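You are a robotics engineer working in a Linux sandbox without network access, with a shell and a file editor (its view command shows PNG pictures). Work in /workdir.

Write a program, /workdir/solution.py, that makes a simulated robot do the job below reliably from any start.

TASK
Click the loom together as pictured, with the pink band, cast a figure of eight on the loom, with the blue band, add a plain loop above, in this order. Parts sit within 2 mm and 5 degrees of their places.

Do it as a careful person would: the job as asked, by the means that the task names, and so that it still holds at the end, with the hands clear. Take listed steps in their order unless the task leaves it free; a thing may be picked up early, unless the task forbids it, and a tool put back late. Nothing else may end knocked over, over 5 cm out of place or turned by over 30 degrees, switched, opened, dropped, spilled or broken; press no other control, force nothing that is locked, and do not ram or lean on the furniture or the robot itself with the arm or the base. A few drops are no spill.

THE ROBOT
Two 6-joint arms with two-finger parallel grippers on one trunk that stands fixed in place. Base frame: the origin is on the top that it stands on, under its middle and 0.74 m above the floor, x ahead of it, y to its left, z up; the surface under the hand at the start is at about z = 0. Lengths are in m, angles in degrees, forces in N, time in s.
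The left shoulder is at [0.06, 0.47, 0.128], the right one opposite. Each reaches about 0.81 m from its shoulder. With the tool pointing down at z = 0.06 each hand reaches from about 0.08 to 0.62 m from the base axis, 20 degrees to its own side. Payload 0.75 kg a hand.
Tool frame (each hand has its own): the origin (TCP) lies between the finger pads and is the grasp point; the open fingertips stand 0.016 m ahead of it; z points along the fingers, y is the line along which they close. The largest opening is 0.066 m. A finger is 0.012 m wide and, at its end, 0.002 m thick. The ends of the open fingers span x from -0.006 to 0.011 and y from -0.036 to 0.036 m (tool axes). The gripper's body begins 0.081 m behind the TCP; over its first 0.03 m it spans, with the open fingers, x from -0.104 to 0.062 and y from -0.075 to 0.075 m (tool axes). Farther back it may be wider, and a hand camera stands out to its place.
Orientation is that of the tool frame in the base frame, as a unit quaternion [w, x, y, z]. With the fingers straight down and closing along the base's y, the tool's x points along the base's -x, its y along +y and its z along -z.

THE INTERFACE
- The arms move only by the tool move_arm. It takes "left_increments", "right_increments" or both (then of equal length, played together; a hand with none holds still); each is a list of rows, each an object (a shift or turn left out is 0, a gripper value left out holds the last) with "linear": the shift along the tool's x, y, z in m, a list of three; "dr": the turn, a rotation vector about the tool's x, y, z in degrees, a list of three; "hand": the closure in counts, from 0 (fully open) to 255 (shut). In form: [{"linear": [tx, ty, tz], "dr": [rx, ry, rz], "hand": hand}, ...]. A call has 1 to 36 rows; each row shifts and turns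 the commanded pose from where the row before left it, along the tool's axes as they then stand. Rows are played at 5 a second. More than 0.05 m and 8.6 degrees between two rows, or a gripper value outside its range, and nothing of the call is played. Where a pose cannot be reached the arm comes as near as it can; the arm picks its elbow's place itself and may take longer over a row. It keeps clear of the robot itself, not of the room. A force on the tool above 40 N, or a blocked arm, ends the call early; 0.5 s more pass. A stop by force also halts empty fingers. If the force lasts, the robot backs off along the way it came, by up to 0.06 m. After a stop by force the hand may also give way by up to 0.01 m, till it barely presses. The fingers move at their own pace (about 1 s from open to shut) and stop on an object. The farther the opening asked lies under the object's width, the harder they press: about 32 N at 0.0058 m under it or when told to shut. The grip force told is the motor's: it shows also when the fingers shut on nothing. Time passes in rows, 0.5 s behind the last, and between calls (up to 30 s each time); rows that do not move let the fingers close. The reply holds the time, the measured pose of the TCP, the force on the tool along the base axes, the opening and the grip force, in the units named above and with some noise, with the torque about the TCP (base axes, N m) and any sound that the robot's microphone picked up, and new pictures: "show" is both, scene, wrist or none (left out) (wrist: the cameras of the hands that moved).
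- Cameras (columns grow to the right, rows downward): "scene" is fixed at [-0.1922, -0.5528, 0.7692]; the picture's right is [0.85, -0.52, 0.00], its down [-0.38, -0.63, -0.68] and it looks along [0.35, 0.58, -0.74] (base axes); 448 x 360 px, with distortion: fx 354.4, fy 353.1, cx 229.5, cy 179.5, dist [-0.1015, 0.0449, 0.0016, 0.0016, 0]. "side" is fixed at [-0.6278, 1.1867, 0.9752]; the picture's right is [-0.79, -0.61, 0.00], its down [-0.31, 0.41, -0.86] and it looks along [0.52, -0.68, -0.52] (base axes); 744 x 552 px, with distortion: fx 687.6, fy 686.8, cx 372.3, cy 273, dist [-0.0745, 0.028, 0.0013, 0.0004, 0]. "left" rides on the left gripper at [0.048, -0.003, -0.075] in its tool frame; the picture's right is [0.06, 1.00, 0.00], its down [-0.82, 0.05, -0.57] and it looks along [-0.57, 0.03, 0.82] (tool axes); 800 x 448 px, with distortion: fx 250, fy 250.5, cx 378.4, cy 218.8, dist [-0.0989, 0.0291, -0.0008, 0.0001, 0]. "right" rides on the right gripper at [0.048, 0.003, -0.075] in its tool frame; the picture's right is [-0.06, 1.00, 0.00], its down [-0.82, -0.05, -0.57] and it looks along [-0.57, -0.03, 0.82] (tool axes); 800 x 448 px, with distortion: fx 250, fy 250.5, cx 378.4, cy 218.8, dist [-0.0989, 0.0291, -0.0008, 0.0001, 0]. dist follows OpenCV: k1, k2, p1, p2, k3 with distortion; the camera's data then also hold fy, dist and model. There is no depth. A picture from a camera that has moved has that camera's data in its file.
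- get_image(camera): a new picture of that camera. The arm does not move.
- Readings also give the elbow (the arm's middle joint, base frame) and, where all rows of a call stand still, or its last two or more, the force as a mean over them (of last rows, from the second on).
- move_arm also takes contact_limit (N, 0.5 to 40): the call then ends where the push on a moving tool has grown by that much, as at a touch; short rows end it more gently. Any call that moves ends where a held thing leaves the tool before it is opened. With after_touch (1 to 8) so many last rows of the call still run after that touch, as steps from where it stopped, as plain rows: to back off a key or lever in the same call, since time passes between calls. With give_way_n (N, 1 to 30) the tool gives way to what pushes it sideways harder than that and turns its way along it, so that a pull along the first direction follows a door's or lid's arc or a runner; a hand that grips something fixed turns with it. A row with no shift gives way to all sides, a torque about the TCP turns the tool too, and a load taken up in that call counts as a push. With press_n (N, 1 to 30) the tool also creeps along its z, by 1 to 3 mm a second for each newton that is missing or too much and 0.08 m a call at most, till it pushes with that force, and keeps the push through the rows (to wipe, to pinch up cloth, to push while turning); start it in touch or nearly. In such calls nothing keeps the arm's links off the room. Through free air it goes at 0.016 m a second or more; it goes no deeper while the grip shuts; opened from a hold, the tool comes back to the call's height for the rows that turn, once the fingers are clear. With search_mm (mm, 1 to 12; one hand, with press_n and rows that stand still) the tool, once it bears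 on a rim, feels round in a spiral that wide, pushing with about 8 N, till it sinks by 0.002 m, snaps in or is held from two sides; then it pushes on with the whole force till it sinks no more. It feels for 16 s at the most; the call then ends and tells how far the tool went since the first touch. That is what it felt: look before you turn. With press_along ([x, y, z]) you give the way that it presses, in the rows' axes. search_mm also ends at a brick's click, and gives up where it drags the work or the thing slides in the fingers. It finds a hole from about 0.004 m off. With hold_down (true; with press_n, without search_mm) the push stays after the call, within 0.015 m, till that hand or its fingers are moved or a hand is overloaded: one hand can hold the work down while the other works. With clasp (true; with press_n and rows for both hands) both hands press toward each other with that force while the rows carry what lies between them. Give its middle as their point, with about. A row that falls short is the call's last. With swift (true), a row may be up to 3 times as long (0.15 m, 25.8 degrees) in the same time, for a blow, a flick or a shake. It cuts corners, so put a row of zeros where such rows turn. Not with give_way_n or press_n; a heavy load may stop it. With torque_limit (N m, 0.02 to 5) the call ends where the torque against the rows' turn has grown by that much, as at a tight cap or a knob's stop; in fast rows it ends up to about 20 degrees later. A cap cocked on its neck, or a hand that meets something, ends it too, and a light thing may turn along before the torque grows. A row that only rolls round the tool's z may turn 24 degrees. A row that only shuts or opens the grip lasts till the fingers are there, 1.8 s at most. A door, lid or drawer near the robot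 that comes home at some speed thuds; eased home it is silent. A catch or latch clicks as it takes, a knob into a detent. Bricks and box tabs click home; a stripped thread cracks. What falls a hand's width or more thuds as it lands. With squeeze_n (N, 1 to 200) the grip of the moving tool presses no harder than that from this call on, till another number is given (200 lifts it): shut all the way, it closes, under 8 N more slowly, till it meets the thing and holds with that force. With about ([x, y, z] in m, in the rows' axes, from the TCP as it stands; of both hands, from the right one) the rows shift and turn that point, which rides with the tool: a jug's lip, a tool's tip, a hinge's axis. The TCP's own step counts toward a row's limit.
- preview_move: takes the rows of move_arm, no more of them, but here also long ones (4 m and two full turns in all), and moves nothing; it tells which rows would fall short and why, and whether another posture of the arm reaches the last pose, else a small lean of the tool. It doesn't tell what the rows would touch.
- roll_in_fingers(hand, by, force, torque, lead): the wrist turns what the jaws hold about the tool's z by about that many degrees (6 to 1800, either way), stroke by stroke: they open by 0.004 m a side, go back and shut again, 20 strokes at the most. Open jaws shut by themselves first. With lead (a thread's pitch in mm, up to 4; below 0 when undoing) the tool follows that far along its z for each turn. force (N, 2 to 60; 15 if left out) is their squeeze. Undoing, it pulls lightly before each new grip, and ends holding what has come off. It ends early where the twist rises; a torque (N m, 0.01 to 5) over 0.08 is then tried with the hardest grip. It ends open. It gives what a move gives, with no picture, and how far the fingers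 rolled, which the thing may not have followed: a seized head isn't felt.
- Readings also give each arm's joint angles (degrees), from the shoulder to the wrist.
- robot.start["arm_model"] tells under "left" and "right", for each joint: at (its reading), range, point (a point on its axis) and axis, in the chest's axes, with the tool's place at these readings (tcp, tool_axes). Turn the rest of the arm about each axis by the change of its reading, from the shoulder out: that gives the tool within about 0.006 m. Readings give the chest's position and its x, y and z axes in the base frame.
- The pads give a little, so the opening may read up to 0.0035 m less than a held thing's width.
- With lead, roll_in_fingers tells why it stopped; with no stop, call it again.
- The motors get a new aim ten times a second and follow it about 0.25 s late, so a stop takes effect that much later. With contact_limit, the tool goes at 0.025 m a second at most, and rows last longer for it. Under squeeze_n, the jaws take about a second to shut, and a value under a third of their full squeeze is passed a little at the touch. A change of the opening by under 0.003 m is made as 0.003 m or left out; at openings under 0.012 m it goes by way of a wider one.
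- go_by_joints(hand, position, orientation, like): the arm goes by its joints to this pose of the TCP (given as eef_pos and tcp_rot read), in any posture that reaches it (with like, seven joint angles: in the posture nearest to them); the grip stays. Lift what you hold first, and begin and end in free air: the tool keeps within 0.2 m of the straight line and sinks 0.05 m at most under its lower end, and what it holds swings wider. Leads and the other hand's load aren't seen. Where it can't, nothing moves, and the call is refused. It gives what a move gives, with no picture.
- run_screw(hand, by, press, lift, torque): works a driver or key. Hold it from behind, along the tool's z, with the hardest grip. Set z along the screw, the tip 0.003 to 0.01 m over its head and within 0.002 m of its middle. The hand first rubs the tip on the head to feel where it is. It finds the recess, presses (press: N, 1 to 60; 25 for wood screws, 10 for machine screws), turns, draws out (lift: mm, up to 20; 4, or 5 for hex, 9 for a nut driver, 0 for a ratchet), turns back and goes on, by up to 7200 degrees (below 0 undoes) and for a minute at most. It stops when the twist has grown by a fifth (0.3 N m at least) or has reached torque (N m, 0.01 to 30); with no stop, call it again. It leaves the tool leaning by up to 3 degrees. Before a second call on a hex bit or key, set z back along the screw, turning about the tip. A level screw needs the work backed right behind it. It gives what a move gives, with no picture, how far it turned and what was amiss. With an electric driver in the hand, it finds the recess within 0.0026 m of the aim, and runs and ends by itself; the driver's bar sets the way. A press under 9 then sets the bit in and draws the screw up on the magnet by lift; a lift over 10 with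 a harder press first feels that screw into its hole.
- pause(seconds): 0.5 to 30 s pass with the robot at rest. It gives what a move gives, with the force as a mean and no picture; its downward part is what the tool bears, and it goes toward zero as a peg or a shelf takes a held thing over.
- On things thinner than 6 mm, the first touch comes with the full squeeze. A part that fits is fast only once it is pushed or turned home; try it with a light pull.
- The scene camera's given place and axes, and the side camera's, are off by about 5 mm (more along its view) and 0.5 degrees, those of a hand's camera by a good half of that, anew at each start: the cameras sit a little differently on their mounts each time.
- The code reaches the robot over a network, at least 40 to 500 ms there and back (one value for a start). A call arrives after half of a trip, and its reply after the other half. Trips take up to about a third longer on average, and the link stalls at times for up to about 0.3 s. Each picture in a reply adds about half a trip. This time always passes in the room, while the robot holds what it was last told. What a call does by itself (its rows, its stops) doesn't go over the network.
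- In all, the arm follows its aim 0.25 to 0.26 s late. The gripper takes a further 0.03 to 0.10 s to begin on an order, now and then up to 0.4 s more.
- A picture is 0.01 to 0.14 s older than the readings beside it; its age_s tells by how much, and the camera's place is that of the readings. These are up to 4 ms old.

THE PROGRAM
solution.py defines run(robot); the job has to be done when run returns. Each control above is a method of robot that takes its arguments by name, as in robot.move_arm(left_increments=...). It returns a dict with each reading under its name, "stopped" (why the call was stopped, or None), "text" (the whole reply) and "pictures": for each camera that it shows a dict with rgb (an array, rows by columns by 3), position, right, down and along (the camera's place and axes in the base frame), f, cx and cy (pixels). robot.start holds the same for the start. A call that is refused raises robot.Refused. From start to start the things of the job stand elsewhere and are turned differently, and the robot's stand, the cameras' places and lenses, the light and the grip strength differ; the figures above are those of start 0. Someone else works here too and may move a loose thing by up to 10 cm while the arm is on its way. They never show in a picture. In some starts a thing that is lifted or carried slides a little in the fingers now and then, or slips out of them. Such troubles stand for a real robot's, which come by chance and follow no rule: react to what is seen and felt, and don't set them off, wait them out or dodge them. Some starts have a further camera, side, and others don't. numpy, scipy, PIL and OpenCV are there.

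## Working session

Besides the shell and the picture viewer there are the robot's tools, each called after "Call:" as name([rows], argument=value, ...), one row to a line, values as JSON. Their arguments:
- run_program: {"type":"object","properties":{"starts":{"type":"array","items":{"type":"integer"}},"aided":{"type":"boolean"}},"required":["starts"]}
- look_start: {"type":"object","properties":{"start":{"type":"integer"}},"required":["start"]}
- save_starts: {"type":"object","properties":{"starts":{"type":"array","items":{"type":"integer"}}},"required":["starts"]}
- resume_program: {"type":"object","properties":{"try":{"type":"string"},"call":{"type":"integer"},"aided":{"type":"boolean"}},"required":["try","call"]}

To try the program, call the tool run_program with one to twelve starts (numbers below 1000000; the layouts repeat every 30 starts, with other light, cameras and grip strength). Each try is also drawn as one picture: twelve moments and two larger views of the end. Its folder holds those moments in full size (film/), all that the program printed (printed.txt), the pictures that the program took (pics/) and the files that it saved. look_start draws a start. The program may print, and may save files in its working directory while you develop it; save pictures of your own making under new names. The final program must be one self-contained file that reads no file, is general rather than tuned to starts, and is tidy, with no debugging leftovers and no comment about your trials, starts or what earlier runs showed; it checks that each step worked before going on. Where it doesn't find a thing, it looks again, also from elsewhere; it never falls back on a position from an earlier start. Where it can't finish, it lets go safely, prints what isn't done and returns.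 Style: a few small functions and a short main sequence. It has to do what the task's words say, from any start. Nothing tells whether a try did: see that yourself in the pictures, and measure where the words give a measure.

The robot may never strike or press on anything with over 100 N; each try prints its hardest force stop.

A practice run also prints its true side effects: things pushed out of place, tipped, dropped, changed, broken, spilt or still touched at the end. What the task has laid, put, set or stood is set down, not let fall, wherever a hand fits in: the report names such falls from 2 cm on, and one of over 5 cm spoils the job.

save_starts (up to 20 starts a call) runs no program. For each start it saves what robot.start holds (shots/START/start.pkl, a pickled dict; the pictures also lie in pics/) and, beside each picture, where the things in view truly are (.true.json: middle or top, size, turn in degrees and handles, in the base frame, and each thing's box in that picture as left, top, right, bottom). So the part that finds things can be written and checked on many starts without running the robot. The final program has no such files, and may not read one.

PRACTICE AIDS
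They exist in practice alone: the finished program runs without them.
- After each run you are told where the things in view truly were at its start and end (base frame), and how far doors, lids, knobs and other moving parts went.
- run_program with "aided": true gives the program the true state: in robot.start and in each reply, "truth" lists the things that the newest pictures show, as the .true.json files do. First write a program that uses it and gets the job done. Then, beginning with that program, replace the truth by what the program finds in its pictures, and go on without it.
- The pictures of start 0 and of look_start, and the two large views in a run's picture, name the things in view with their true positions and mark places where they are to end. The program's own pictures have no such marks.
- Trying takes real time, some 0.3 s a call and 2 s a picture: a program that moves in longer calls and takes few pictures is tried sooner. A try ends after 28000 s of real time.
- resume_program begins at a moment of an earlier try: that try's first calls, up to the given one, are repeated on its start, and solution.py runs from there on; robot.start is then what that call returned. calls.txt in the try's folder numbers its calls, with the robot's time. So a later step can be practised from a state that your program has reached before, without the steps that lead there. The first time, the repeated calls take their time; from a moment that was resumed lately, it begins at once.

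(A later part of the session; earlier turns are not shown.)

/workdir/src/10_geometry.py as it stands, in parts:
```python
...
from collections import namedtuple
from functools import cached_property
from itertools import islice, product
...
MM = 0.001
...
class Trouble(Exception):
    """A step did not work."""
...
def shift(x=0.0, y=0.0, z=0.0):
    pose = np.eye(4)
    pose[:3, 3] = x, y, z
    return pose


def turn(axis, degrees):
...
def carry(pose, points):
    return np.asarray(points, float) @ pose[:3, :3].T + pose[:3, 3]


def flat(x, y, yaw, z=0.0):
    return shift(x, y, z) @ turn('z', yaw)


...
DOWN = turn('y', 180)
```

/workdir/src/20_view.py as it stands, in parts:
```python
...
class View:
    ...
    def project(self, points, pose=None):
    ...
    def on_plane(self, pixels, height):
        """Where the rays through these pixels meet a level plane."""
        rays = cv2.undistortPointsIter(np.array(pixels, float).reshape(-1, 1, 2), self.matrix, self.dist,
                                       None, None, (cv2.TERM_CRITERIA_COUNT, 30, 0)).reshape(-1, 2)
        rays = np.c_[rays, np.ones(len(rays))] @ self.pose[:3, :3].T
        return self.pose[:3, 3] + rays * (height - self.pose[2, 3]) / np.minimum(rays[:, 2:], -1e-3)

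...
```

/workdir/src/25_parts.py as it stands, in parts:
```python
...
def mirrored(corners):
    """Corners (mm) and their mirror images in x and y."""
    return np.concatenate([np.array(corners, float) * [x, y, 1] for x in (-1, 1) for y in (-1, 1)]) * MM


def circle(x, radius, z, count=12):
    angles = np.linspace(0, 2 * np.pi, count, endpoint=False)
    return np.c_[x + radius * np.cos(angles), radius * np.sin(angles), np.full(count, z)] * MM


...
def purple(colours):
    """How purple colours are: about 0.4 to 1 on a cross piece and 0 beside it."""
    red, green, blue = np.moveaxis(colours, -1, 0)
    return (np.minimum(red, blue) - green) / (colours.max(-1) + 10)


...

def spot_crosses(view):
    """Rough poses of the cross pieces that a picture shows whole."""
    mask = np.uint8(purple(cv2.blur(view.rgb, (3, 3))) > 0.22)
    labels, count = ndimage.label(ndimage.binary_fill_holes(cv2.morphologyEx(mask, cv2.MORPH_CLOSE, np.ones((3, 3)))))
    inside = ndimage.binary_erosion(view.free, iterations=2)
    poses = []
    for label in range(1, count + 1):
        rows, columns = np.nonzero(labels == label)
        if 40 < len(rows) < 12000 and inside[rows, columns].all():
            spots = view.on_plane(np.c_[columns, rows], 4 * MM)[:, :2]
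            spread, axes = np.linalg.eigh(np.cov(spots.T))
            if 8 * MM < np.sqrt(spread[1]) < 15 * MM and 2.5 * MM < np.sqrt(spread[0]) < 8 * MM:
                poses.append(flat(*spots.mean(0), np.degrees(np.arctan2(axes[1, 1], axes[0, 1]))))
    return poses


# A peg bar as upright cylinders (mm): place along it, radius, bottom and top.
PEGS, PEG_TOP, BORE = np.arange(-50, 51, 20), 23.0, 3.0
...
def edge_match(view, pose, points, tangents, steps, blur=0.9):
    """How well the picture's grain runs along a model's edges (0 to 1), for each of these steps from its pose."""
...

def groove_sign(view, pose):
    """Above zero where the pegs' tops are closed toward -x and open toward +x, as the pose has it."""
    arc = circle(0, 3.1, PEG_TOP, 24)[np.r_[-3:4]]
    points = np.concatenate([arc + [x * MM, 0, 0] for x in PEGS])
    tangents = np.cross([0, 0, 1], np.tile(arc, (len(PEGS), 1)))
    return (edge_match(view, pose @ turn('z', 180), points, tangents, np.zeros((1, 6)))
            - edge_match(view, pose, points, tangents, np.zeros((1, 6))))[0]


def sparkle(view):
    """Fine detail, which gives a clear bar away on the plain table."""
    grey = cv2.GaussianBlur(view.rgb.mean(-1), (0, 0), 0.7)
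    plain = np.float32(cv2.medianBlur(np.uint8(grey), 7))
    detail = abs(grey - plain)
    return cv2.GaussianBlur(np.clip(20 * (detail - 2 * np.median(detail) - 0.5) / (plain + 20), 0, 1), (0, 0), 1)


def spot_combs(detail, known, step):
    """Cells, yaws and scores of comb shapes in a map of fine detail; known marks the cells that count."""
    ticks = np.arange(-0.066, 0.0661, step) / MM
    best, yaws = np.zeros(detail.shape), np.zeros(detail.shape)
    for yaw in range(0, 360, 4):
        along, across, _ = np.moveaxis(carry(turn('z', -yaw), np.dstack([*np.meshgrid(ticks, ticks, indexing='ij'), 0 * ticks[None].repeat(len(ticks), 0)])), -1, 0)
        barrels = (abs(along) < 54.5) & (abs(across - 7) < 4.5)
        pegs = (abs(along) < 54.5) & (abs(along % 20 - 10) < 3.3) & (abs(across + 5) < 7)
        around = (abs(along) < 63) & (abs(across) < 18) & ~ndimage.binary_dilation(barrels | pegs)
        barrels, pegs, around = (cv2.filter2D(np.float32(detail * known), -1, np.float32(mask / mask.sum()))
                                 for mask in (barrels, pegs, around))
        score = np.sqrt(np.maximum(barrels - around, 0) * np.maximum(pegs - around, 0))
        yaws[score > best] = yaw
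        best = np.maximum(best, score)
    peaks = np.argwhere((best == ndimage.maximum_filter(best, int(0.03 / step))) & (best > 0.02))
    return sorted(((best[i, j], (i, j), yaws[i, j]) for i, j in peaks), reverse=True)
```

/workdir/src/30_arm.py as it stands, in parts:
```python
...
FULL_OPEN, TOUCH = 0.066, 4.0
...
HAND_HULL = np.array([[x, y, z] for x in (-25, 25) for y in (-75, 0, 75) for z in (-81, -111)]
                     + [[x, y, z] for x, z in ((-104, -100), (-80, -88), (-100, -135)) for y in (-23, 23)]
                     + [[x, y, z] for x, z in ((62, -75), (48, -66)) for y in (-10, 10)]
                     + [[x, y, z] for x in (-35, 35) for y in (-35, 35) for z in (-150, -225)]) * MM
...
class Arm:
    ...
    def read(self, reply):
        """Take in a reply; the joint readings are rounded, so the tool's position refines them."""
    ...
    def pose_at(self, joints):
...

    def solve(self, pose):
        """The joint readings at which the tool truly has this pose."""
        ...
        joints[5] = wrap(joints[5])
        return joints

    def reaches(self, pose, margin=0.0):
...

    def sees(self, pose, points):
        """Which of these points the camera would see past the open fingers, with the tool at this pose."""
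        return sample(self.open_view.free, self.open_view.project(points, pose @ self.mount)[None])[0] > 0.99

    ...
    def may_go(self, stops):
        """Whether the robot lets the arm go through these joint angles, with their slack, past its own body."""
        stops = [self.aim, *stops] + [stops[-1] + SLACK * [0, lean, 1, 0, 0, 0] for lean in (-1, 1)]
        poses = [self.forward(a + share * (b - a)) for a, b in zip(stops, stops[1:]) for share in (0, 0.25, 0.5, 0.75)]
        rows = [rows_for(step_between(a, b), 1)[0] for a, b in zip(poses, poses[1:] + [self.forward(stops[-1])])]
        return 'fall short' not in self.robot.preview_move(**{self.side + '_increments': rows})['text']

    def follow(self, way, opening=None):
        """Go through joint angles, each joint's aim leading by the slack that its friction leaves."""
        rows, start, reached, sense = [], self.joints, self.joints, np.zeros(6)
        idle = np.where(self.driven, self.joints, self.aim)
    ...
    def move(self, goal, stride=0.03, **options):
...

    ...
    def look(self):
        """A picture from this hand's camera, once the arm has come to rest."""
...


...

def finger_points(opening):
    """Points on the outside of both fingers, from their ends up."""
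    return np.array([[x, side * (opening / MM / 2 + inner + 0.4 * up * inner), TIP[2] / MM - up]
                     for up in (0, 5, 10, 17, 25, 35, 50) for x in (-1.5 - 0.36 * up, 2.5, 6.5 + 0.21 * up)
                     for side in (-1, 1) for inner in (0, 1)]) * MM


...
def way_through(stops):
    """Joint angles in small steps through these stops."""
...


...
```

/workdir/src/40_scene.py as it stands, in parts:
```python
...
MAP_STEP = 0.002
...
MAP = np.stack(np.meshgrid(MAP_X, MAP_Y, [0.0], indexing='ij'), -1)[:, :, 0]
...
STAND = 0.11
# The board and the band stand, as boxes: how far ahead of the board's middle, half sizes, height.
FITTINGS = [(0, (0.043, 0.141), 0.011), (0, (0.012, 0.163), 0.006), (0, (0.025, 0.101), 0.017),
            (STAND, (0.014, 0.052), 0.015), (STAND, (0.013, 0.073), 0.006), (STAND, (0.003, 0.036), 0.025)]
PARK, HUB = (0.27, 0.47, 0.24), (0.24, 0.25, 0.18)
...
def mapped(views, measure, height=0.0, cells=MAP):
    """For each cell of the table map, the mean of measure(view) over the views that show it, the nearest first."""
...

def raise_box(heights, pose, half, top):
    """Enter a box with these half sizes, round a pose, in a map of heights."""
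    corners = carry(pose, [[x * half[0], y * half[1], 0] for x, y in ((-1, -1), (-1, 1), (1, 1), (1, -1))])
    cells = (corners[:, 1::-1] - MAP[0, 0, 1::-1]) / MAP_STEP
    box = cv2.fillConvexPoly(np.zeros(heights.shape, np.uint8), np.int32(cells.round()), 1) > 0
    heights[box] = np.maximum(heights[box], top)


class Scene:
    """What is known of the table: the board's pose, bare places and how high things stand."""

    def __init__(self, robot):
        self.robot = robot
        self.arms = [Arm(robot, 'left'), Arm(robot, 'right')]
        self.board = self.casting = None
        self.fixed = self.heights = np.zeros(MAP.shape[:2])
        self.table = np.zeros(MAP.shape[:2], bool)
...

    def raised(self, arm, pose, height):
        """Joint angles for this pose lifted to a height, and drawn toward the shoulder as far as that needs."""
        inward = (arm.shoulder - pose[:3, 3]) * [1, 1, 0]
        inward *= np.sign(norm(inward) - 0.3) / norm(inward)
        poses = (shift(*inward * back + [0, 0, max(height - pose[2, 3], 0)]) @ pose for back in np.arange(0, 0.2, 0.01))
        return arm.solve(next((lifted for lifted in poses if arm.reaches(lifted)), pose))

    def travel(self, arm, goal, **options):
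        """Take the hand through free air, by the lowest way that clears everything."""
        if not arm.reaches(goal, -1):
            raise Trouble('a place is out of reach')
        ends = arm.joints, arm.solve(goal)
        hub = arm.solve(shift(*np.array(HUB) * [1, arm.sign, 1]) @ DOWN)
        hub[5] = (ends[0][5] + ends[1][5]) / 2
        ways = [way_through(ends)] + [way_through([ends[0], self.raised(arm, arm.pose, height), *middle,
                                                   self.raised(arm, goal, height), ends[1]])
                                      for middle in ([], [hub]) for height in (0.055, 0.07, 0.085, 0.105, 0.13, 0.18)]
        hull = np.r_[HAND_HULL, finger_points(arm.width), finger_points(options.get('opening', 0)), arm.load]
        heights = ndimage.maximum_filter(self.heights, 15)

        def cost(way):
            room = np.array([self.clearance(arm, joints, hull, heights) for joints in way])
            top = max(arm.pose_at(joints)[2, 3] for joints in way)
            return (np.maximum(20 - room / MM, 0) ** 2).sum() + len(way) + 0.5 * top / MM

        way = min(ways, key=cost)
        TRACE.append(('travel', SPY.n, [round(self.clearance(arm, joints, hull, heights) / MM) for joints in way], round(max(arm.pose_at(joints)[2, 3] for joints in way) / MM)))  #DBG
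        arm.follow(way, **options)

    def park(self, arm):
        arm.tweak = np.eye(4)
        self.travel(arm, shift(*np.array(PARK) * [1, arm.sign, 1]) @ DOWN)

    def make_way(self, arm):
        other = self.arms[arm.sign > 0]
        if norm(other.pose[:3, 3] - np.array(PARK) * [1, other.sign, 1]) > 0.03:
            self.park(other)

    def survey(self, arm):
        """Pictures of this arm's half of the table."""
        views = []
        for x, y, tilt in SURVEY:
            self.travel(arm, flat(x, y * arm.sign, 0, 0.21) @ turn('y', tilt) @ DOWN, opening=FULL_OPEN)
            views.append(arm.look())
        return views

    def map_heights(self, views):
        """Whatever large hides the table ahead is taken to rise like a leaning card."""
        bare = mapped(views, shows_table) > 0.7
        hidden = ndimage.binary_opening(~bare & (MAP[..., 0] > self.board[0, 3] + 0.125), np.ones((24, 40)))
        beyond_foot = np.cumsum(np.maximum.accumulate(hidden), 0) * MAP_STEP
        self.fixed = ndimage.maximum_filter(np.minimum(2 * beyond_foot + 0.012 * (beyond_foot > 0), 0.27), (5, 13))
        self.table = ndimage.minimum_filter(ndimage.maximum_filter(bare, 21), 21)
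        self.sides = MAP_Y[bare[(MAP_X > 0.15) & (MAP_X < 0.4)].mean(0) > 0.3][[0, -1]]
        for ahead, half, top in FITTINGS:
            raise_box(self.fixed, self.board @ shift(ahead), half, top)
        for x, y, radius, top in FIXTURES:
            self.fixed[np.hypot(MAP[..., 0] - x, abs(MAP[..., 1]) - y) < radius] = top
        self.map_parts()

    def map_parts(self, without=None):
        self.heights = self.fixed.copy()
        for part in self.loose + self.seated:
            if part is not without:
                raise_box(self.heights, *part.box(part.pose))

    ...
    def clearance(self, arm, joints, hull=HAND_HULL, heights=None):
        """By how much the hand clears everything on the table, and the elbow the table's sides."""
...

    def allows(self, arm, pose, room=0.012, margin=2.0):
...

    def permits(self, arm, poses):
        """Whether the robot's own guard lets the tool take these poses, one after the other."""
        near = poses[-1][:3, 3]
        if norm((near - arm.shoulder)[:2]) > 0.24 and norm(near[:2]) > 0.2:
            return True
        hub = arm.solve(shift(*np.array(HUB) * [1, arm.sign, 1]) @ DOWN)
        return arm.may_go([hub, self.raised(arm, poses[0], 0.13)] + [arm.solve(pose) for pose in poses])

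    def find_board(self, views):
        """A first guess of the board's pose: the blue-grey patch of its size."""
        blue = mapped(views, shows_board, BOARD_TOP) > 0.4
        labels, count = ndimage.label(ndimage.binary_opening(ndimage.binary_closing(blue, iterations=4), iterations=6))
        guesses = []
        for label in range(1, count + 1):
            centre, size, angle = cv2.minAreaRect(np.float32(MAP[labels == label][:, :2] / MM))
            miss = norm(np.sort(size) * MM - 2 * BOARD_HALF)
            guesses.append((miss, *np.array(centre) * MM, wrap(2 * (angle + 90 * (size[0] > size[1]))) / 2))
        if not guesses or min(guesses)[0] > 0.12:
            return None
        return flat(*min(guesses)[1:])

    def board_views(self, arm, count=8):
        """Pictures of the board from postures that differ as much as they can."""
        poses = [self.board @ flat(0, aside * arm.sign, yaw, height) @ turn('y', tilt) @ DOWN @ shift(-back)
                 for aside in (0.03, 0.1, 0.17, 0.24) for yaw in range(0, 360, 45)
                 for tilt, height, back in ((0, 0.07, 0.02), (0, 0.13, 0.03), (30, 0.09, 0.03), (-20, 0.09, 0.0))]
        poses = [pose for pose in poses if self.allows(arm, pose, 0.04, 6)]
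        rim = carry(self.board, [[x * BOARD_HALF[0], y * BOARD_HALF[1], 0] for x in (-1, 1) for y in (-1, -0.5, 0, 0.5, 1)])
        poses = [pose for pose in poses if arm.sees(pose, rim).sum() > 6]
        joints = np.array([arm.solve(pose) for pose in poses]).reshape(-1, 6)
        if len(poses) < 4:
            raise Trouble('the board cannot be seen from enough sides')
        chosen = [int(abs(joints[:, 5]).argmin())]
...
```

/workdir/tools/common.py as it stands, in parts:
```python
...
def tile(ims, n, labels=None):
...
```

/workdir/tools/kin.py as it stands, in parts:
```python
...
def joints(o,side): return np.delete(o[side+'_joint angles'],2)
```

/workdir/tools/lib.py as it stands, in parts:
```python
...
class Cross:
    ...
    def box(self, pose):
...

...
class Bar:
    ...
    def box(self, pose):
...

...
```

```bash
cd /workdir; python - <<'EOF'
import re
def sub(f, old, new, n=1):
    s=open(f).read(); assert s.count(old)>=1, (f, old[:60]); open(f,'w').write(s.replace(old,new))
def between(f, a, b, new):
    s=open(f).read(); i=s.index(a); j=s.index(b,i) if b else len(s); open(f,'w').write(s[:i]+new+s[j:])

# ---- parts
f='src/25_parts.py'
between(f,'def groove_sign','def sparkle','''def groove_sign(view, pose):
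    """Above zero if the pegs' tops look closed toward -x and open toward +x, as the pose has it."""
    arcs = np.concatenate([circle(0, radius, PEG_TOP, 24)[np.r_[-3:4]] for radius in (2.0, 2.8)])
    points = np.concatenate([arcs + [x * MM, 0, 0] for x in PEGS])
    tangents = np.cross([0, 0, 1], np.tile(arcs, (len(PEGS), 1)))
    closed, opened = (edge_match(view, pose @ turn('z', yaw), points, tangents, np.outer([-1, 0, 1], np.eye(6)[2])).max()
                      for yaw in (180, 0))
    return closed - opened


''')
between(f,'def spot_crosses','# A peg bar as upright','''def painted(view, pose, solids):
    """The pixels that convex solids cover."""
    mask = np.zeros(view.rgb.shape[:2], np.uint8)
    for solid in solids:
        cv2.fillConvexPoly(mask, cv2.convexHull(np.int32(view.project(carry(pose, solid)).round())), 1)
    return mask > 0


def purple_patches(view, known):
    """Labels of the purple patches in a picture, without the cross pieces at these known poses."""
    mask = cv2.morphologyEx(np.uint8(purple(cv2.blur(view.rgb, (3, 3))) > 0.22), cv2.MORPH_CLOSE, np.ones((3, 3)))
    for pose in known:
        if carry(inv(view.pose), pose[:3, 3])[2] > 0.04:
            mask[painted(view, pose, [mirrored([(24, 10, -2), (24, 10, 12)])])] = 0
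    return ndimage.label(ndimage.binary_fill_holes(mask))[0]


def spot_crosses(view, patches, height):
    """Level frames in the middles of the cross pieces that a picture shows whole, were they at this height."""
    inside = ndimage.binary_erosion(view.free, iterations=2)
    places = []
    for rows, columns in ndimage.value_indices(patches, ignore_value=0).values():
        if 40 < len(rows) < 12000 and inside[rows, columns].all():
            spots = view.on_plane(np.c_[columns, rows], height)[:, :2]
            spread, axes = np.linalg.eigh(np.cov(spots.T))
            if 8 * MM < np.sqrt(spread[1]) < 15 * MM and 2 * MM < np.sqrt(abs(spread[0])) < 8 * MM:
                places.append(flat(*spots.mean(0), np.degrees(np.arctan2(axes[1, 1], axes[0, 1])), height))
    return places


''')
sub(f,'''    return sorted(((best[i, j], (i, j), yaws[i, j]) for i, j in peaks), reverse=True)''','''    return sorted(((best[i, j], (i, j), yaws[i, j]) for i, j in peaks), reverse=True)''')

# ---- arm
f='src/30_arm.py'
sub(f,'''    def sees(self, pose, points):''','''    def lifted(self, pose, by):
        """A pose lifted by so much, and drawn toward the middle of the arm's reach as far as that needs."""
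        inward = (self.shoulder - pose[:3, 3]) * [1, 1, 0]
        inward *= np.sign(norm(inward) - 0.3) / norm(inward)
        poses = (shift(*inward * back + [0, 0, max(by, 0)]) @ pose for back in np.arange(0, 0.2, 0.005))
        return next((place for place in poses if self.reaches(place)), pose)

    def sees(self, pose, points):''')
sub(f,'''        return 'fall short' not in self.robot.preview_move(**{self.side + '_increments': rows})['text']
''','''        try:
            return 'fall short' not in self.robot.preview_move(**{self.side + '_increments': rows})['text']
        except self.robot.Refused:
            return False
''')
sub(f,'''                     for up in (0, 5, 10, 17, 25, 35, 50) for x in (-1.5 - 0.36 * up, 2.5, 6.5 + 0.21 * up)
                     for side in (-1, 1) for inner in (0, 1)]) * MM''','''                     for up in range(0, 97, 6) for x in (-1.5 - 0.36 * up, 2.5, 6.5 + 0.21 * up)
                     for side in (-1, 1) for inner in (0, 0.5, 1)]) * MM''')
sub(f,'def finger_points(opening):','@lru_cache\ndef finger_points(opening):')
sub('src/10_geometry.py','from functools import cached_property','from functools import cached_property, lru_cache')

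# ---- scene
f='src/40_scene.py'
sub(f,'''# The board and the band stand, as boxes: how far ahead of the board's middle, half sizes, height.
FITTINGS = [(0, (0.043, 0.141), 0.011), (0, (0.012, 0.163), 0.006), (0, (0.025, 0.101), 0.017),
            (STAND, (0.014, 0.052), 0.015), (STAND, (0.013, 0.073), 0.006), (STAND, (0.003, 0.036), 0.025)]''',
'''# The board and the band stand, as boxes: how far ahead of the board's middle, and a top corner (mm).
FITTINGS = [(0, (43, 141, 11)), (0, (12, 163, 6)), (0, (25, 101, 17)),
            (STAND, (14, 52, 15)), (STAND, (13, 73, 6)), (STAND, (3, 36, 25))]''')
between(f,'def raise_box','class Scene','''def enter_solid(heights, corners):
    """Enter the solid between these corners in a map of heights."""
    cells = np.int32(((corners[:, 1::-1] - MAP[0, 0, 1::-1]) / MAP_STEP).round())
    inside = cv2.fillConvexPoly(np.zeros(heights.shape, np.uint8), cv2.convexHull(cells), 1) > 0
    heights[inside] = np.maximum(heights[inside], corners[:, 2].max())


def open_table(views):
    """The cells of the map where these pictures show bare table, or small things on it."""
    return ndimage.minimum_filter(ndimage.maximum_filter(mapped(views, shows_table) > 0.7, 21), 21)


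''')
between(f,'    def raised(self','    def survey','''    def travel(self, arm, goal, **options):
        """Take the hand through free air, by the lowest way that clears everything."""
        if not arm.reaches(goal, -1):
            raise Trouble('a place is out of reach')
        last = arm.solve(goal)
        hub = np.r_[arm.solve(upright_at(HUB, arm))[:5], (arm.joints[5] + last[5]) / 2]
        routes = [[last]]
        for middle, height in product(([], [hub]), (0.055, 0.07, 0.085, 0.105, 0.13, 0.18)):
            up, down = (arm.solve(arm.lifted(pose, height - pose[2, 3])) for pose in (arm.pose, goal))
            routes.append([up, *middle, down, last])
        hull = np.r_[HAND_HULL, finger_points(arm.width), finger_points(options.get('opening', 0)), arm.load]
        heights = ndimage.maximum_filter(self.heights, 15)

        def cost(route):
            way = way_through([arm.joints, *route])
            room = np.array([self.clearance(arm, joints, hull, heights) for joints in way])
            top = max(arm.pose_at(joints)[2, 3] for joints in way)
            return (np.maximum(20 - room / MM, 0) ** 2).sum() + len(way) + 0.5 * top / MM

        routes.sort(key=cost)
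        way = way_through([arm.joints, *next(filter(arm.may_go, routes), routes[0])])
        TRACE.append(('travel', SPY.n, [round(self.clearance(arm, joints, hull, heights) / MM) for joints in way], round(max(arm.pose_at(joints)[2, 3] for joints in way) / MM)))  #DBG
        arm.follow(way, **options)
        if norm((arm.pose - goal)[:3, 3]) > 0.02:
            raise Trouble('the %s arm did not get where it should' % arm.side)

    def park(self, arm):
        """Take an arm out of the way; tells whether it had to move."""
        arm.tweak = np.eye(4)
        away = norm((arm.pose - upright_at(PARK, arm))[:3, 3]) > 0.03
        if away:
            self.travel(arm, upright_at(PARK, arm))
        return away

    def make_way(self, arm):
        return self.park(self.arms[arm.sign > 0])

''')
sub(f,'class Scene:','''def upright_at(place, arm):
    """The tool pointing down at a place on this arm's side."""
    return shift(*np.multiply(place, [1, arm.sign, 1])) @ DOWN


class Scene:''')
sub(f,'''        self.table = ndimage.minimum_filter(ndimage.maximum_filter(bare, 21), 21)
''','''        self.table = open_table(views)
''')
sub(f,'''        for ahead, half, top in FITTINGS:
            raise_box(self.fixed, self.board @ shift(ahead), half, top)''','''        for ahead, corner in FITTINGS:
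            enter_solid(self.fixed, carry(self.board @ shift(ahead), mirrored([corner])))''')
sub(f,'''                raise_box(self.heights, *part.box(part.pose))''','''                enter_solid(self.heights, carry(part.pose, part.hull))''')
between(f,'    def permits','    def find_board','''    def permits(self, arm, poses):
        """Whether the robot's own guard lets the tool take these poses, one after the other."""
        stops = [arm.solve(pose) for pose in [upright_at(HUB, arm), arm.lifted(poses[0], 0.13 - poses[0][2, 3])] + poses]
        return arm.may_go(stops) or self.make_way(arm) and arm.may_go(stops)

    def viewpoint(self, arm, eyes, sights):
        """A pose of the tool with its camera at one of these places, from which it sees all these points; or None."""
        def candidates():
            for eye, tilt in product(eyes, (0, 20, -20, 40)):
                poses = [flat(*eye[:2], yaw, eye[2]) @ turn('y', tilt) @ DOWN @ shift(*-arm.mount[:3, 3]) for yaw in range(0, 360, 20)]
                poses = [pose for pose in poses if arm.sees(pose, sights).all() and self.allows(arm, pose, 0.025, 4)]
                poses = [pose for pose in poses if self.clearance(arm, arm.solve(pose), finger_points(FULL_OPEN)) > 0.015]
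                yield from sorted(poses, key=lambda pose: norm(arm.solve(pose) - arm.joints))[:1]

        return next((pose for pose in islice(candidates(), 6) if self.permits(arm, [pose])), None)

    def views_across(self, place, distance, corner):
        """Slanting pictures of a level rectangle (corner in mm) from both of its sides, by whichever hand can take them."""
        sights, views = carry(place, mirrored([(*corner, 0), (0, 0, 0)])), []
        for side in (1, -1):
            eyes = [carry(place @ turn('z', yaw) @ turn('x', side * slant), [0, 0, distance * far])
                    for slant, far in ((45, 1), (35, 1.2)) for yaw in (0, 25, -25)]
            for arm in sorted(self.arms, key=lambda arm: norm(arm.shoulder - place[:3, 3])):
                pose = self.viewpoint(arm, eyes, sights)
                if pose is not None:
                    self.make_way(arm)
                    self.travel(arm, pose, opening=FULL_OPEN)
                    views.append(arm.look())
                    break
        return views

''')
EOF
python -c "import scipy; print(scipy.__version__)"; python -c "
from scipy import ndimage; print(ndimage.value_indices)"; python --version
```

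```text
1.16.1
<function value_indices at 0x7fadfcafeca0>
Python 3.13.15
```

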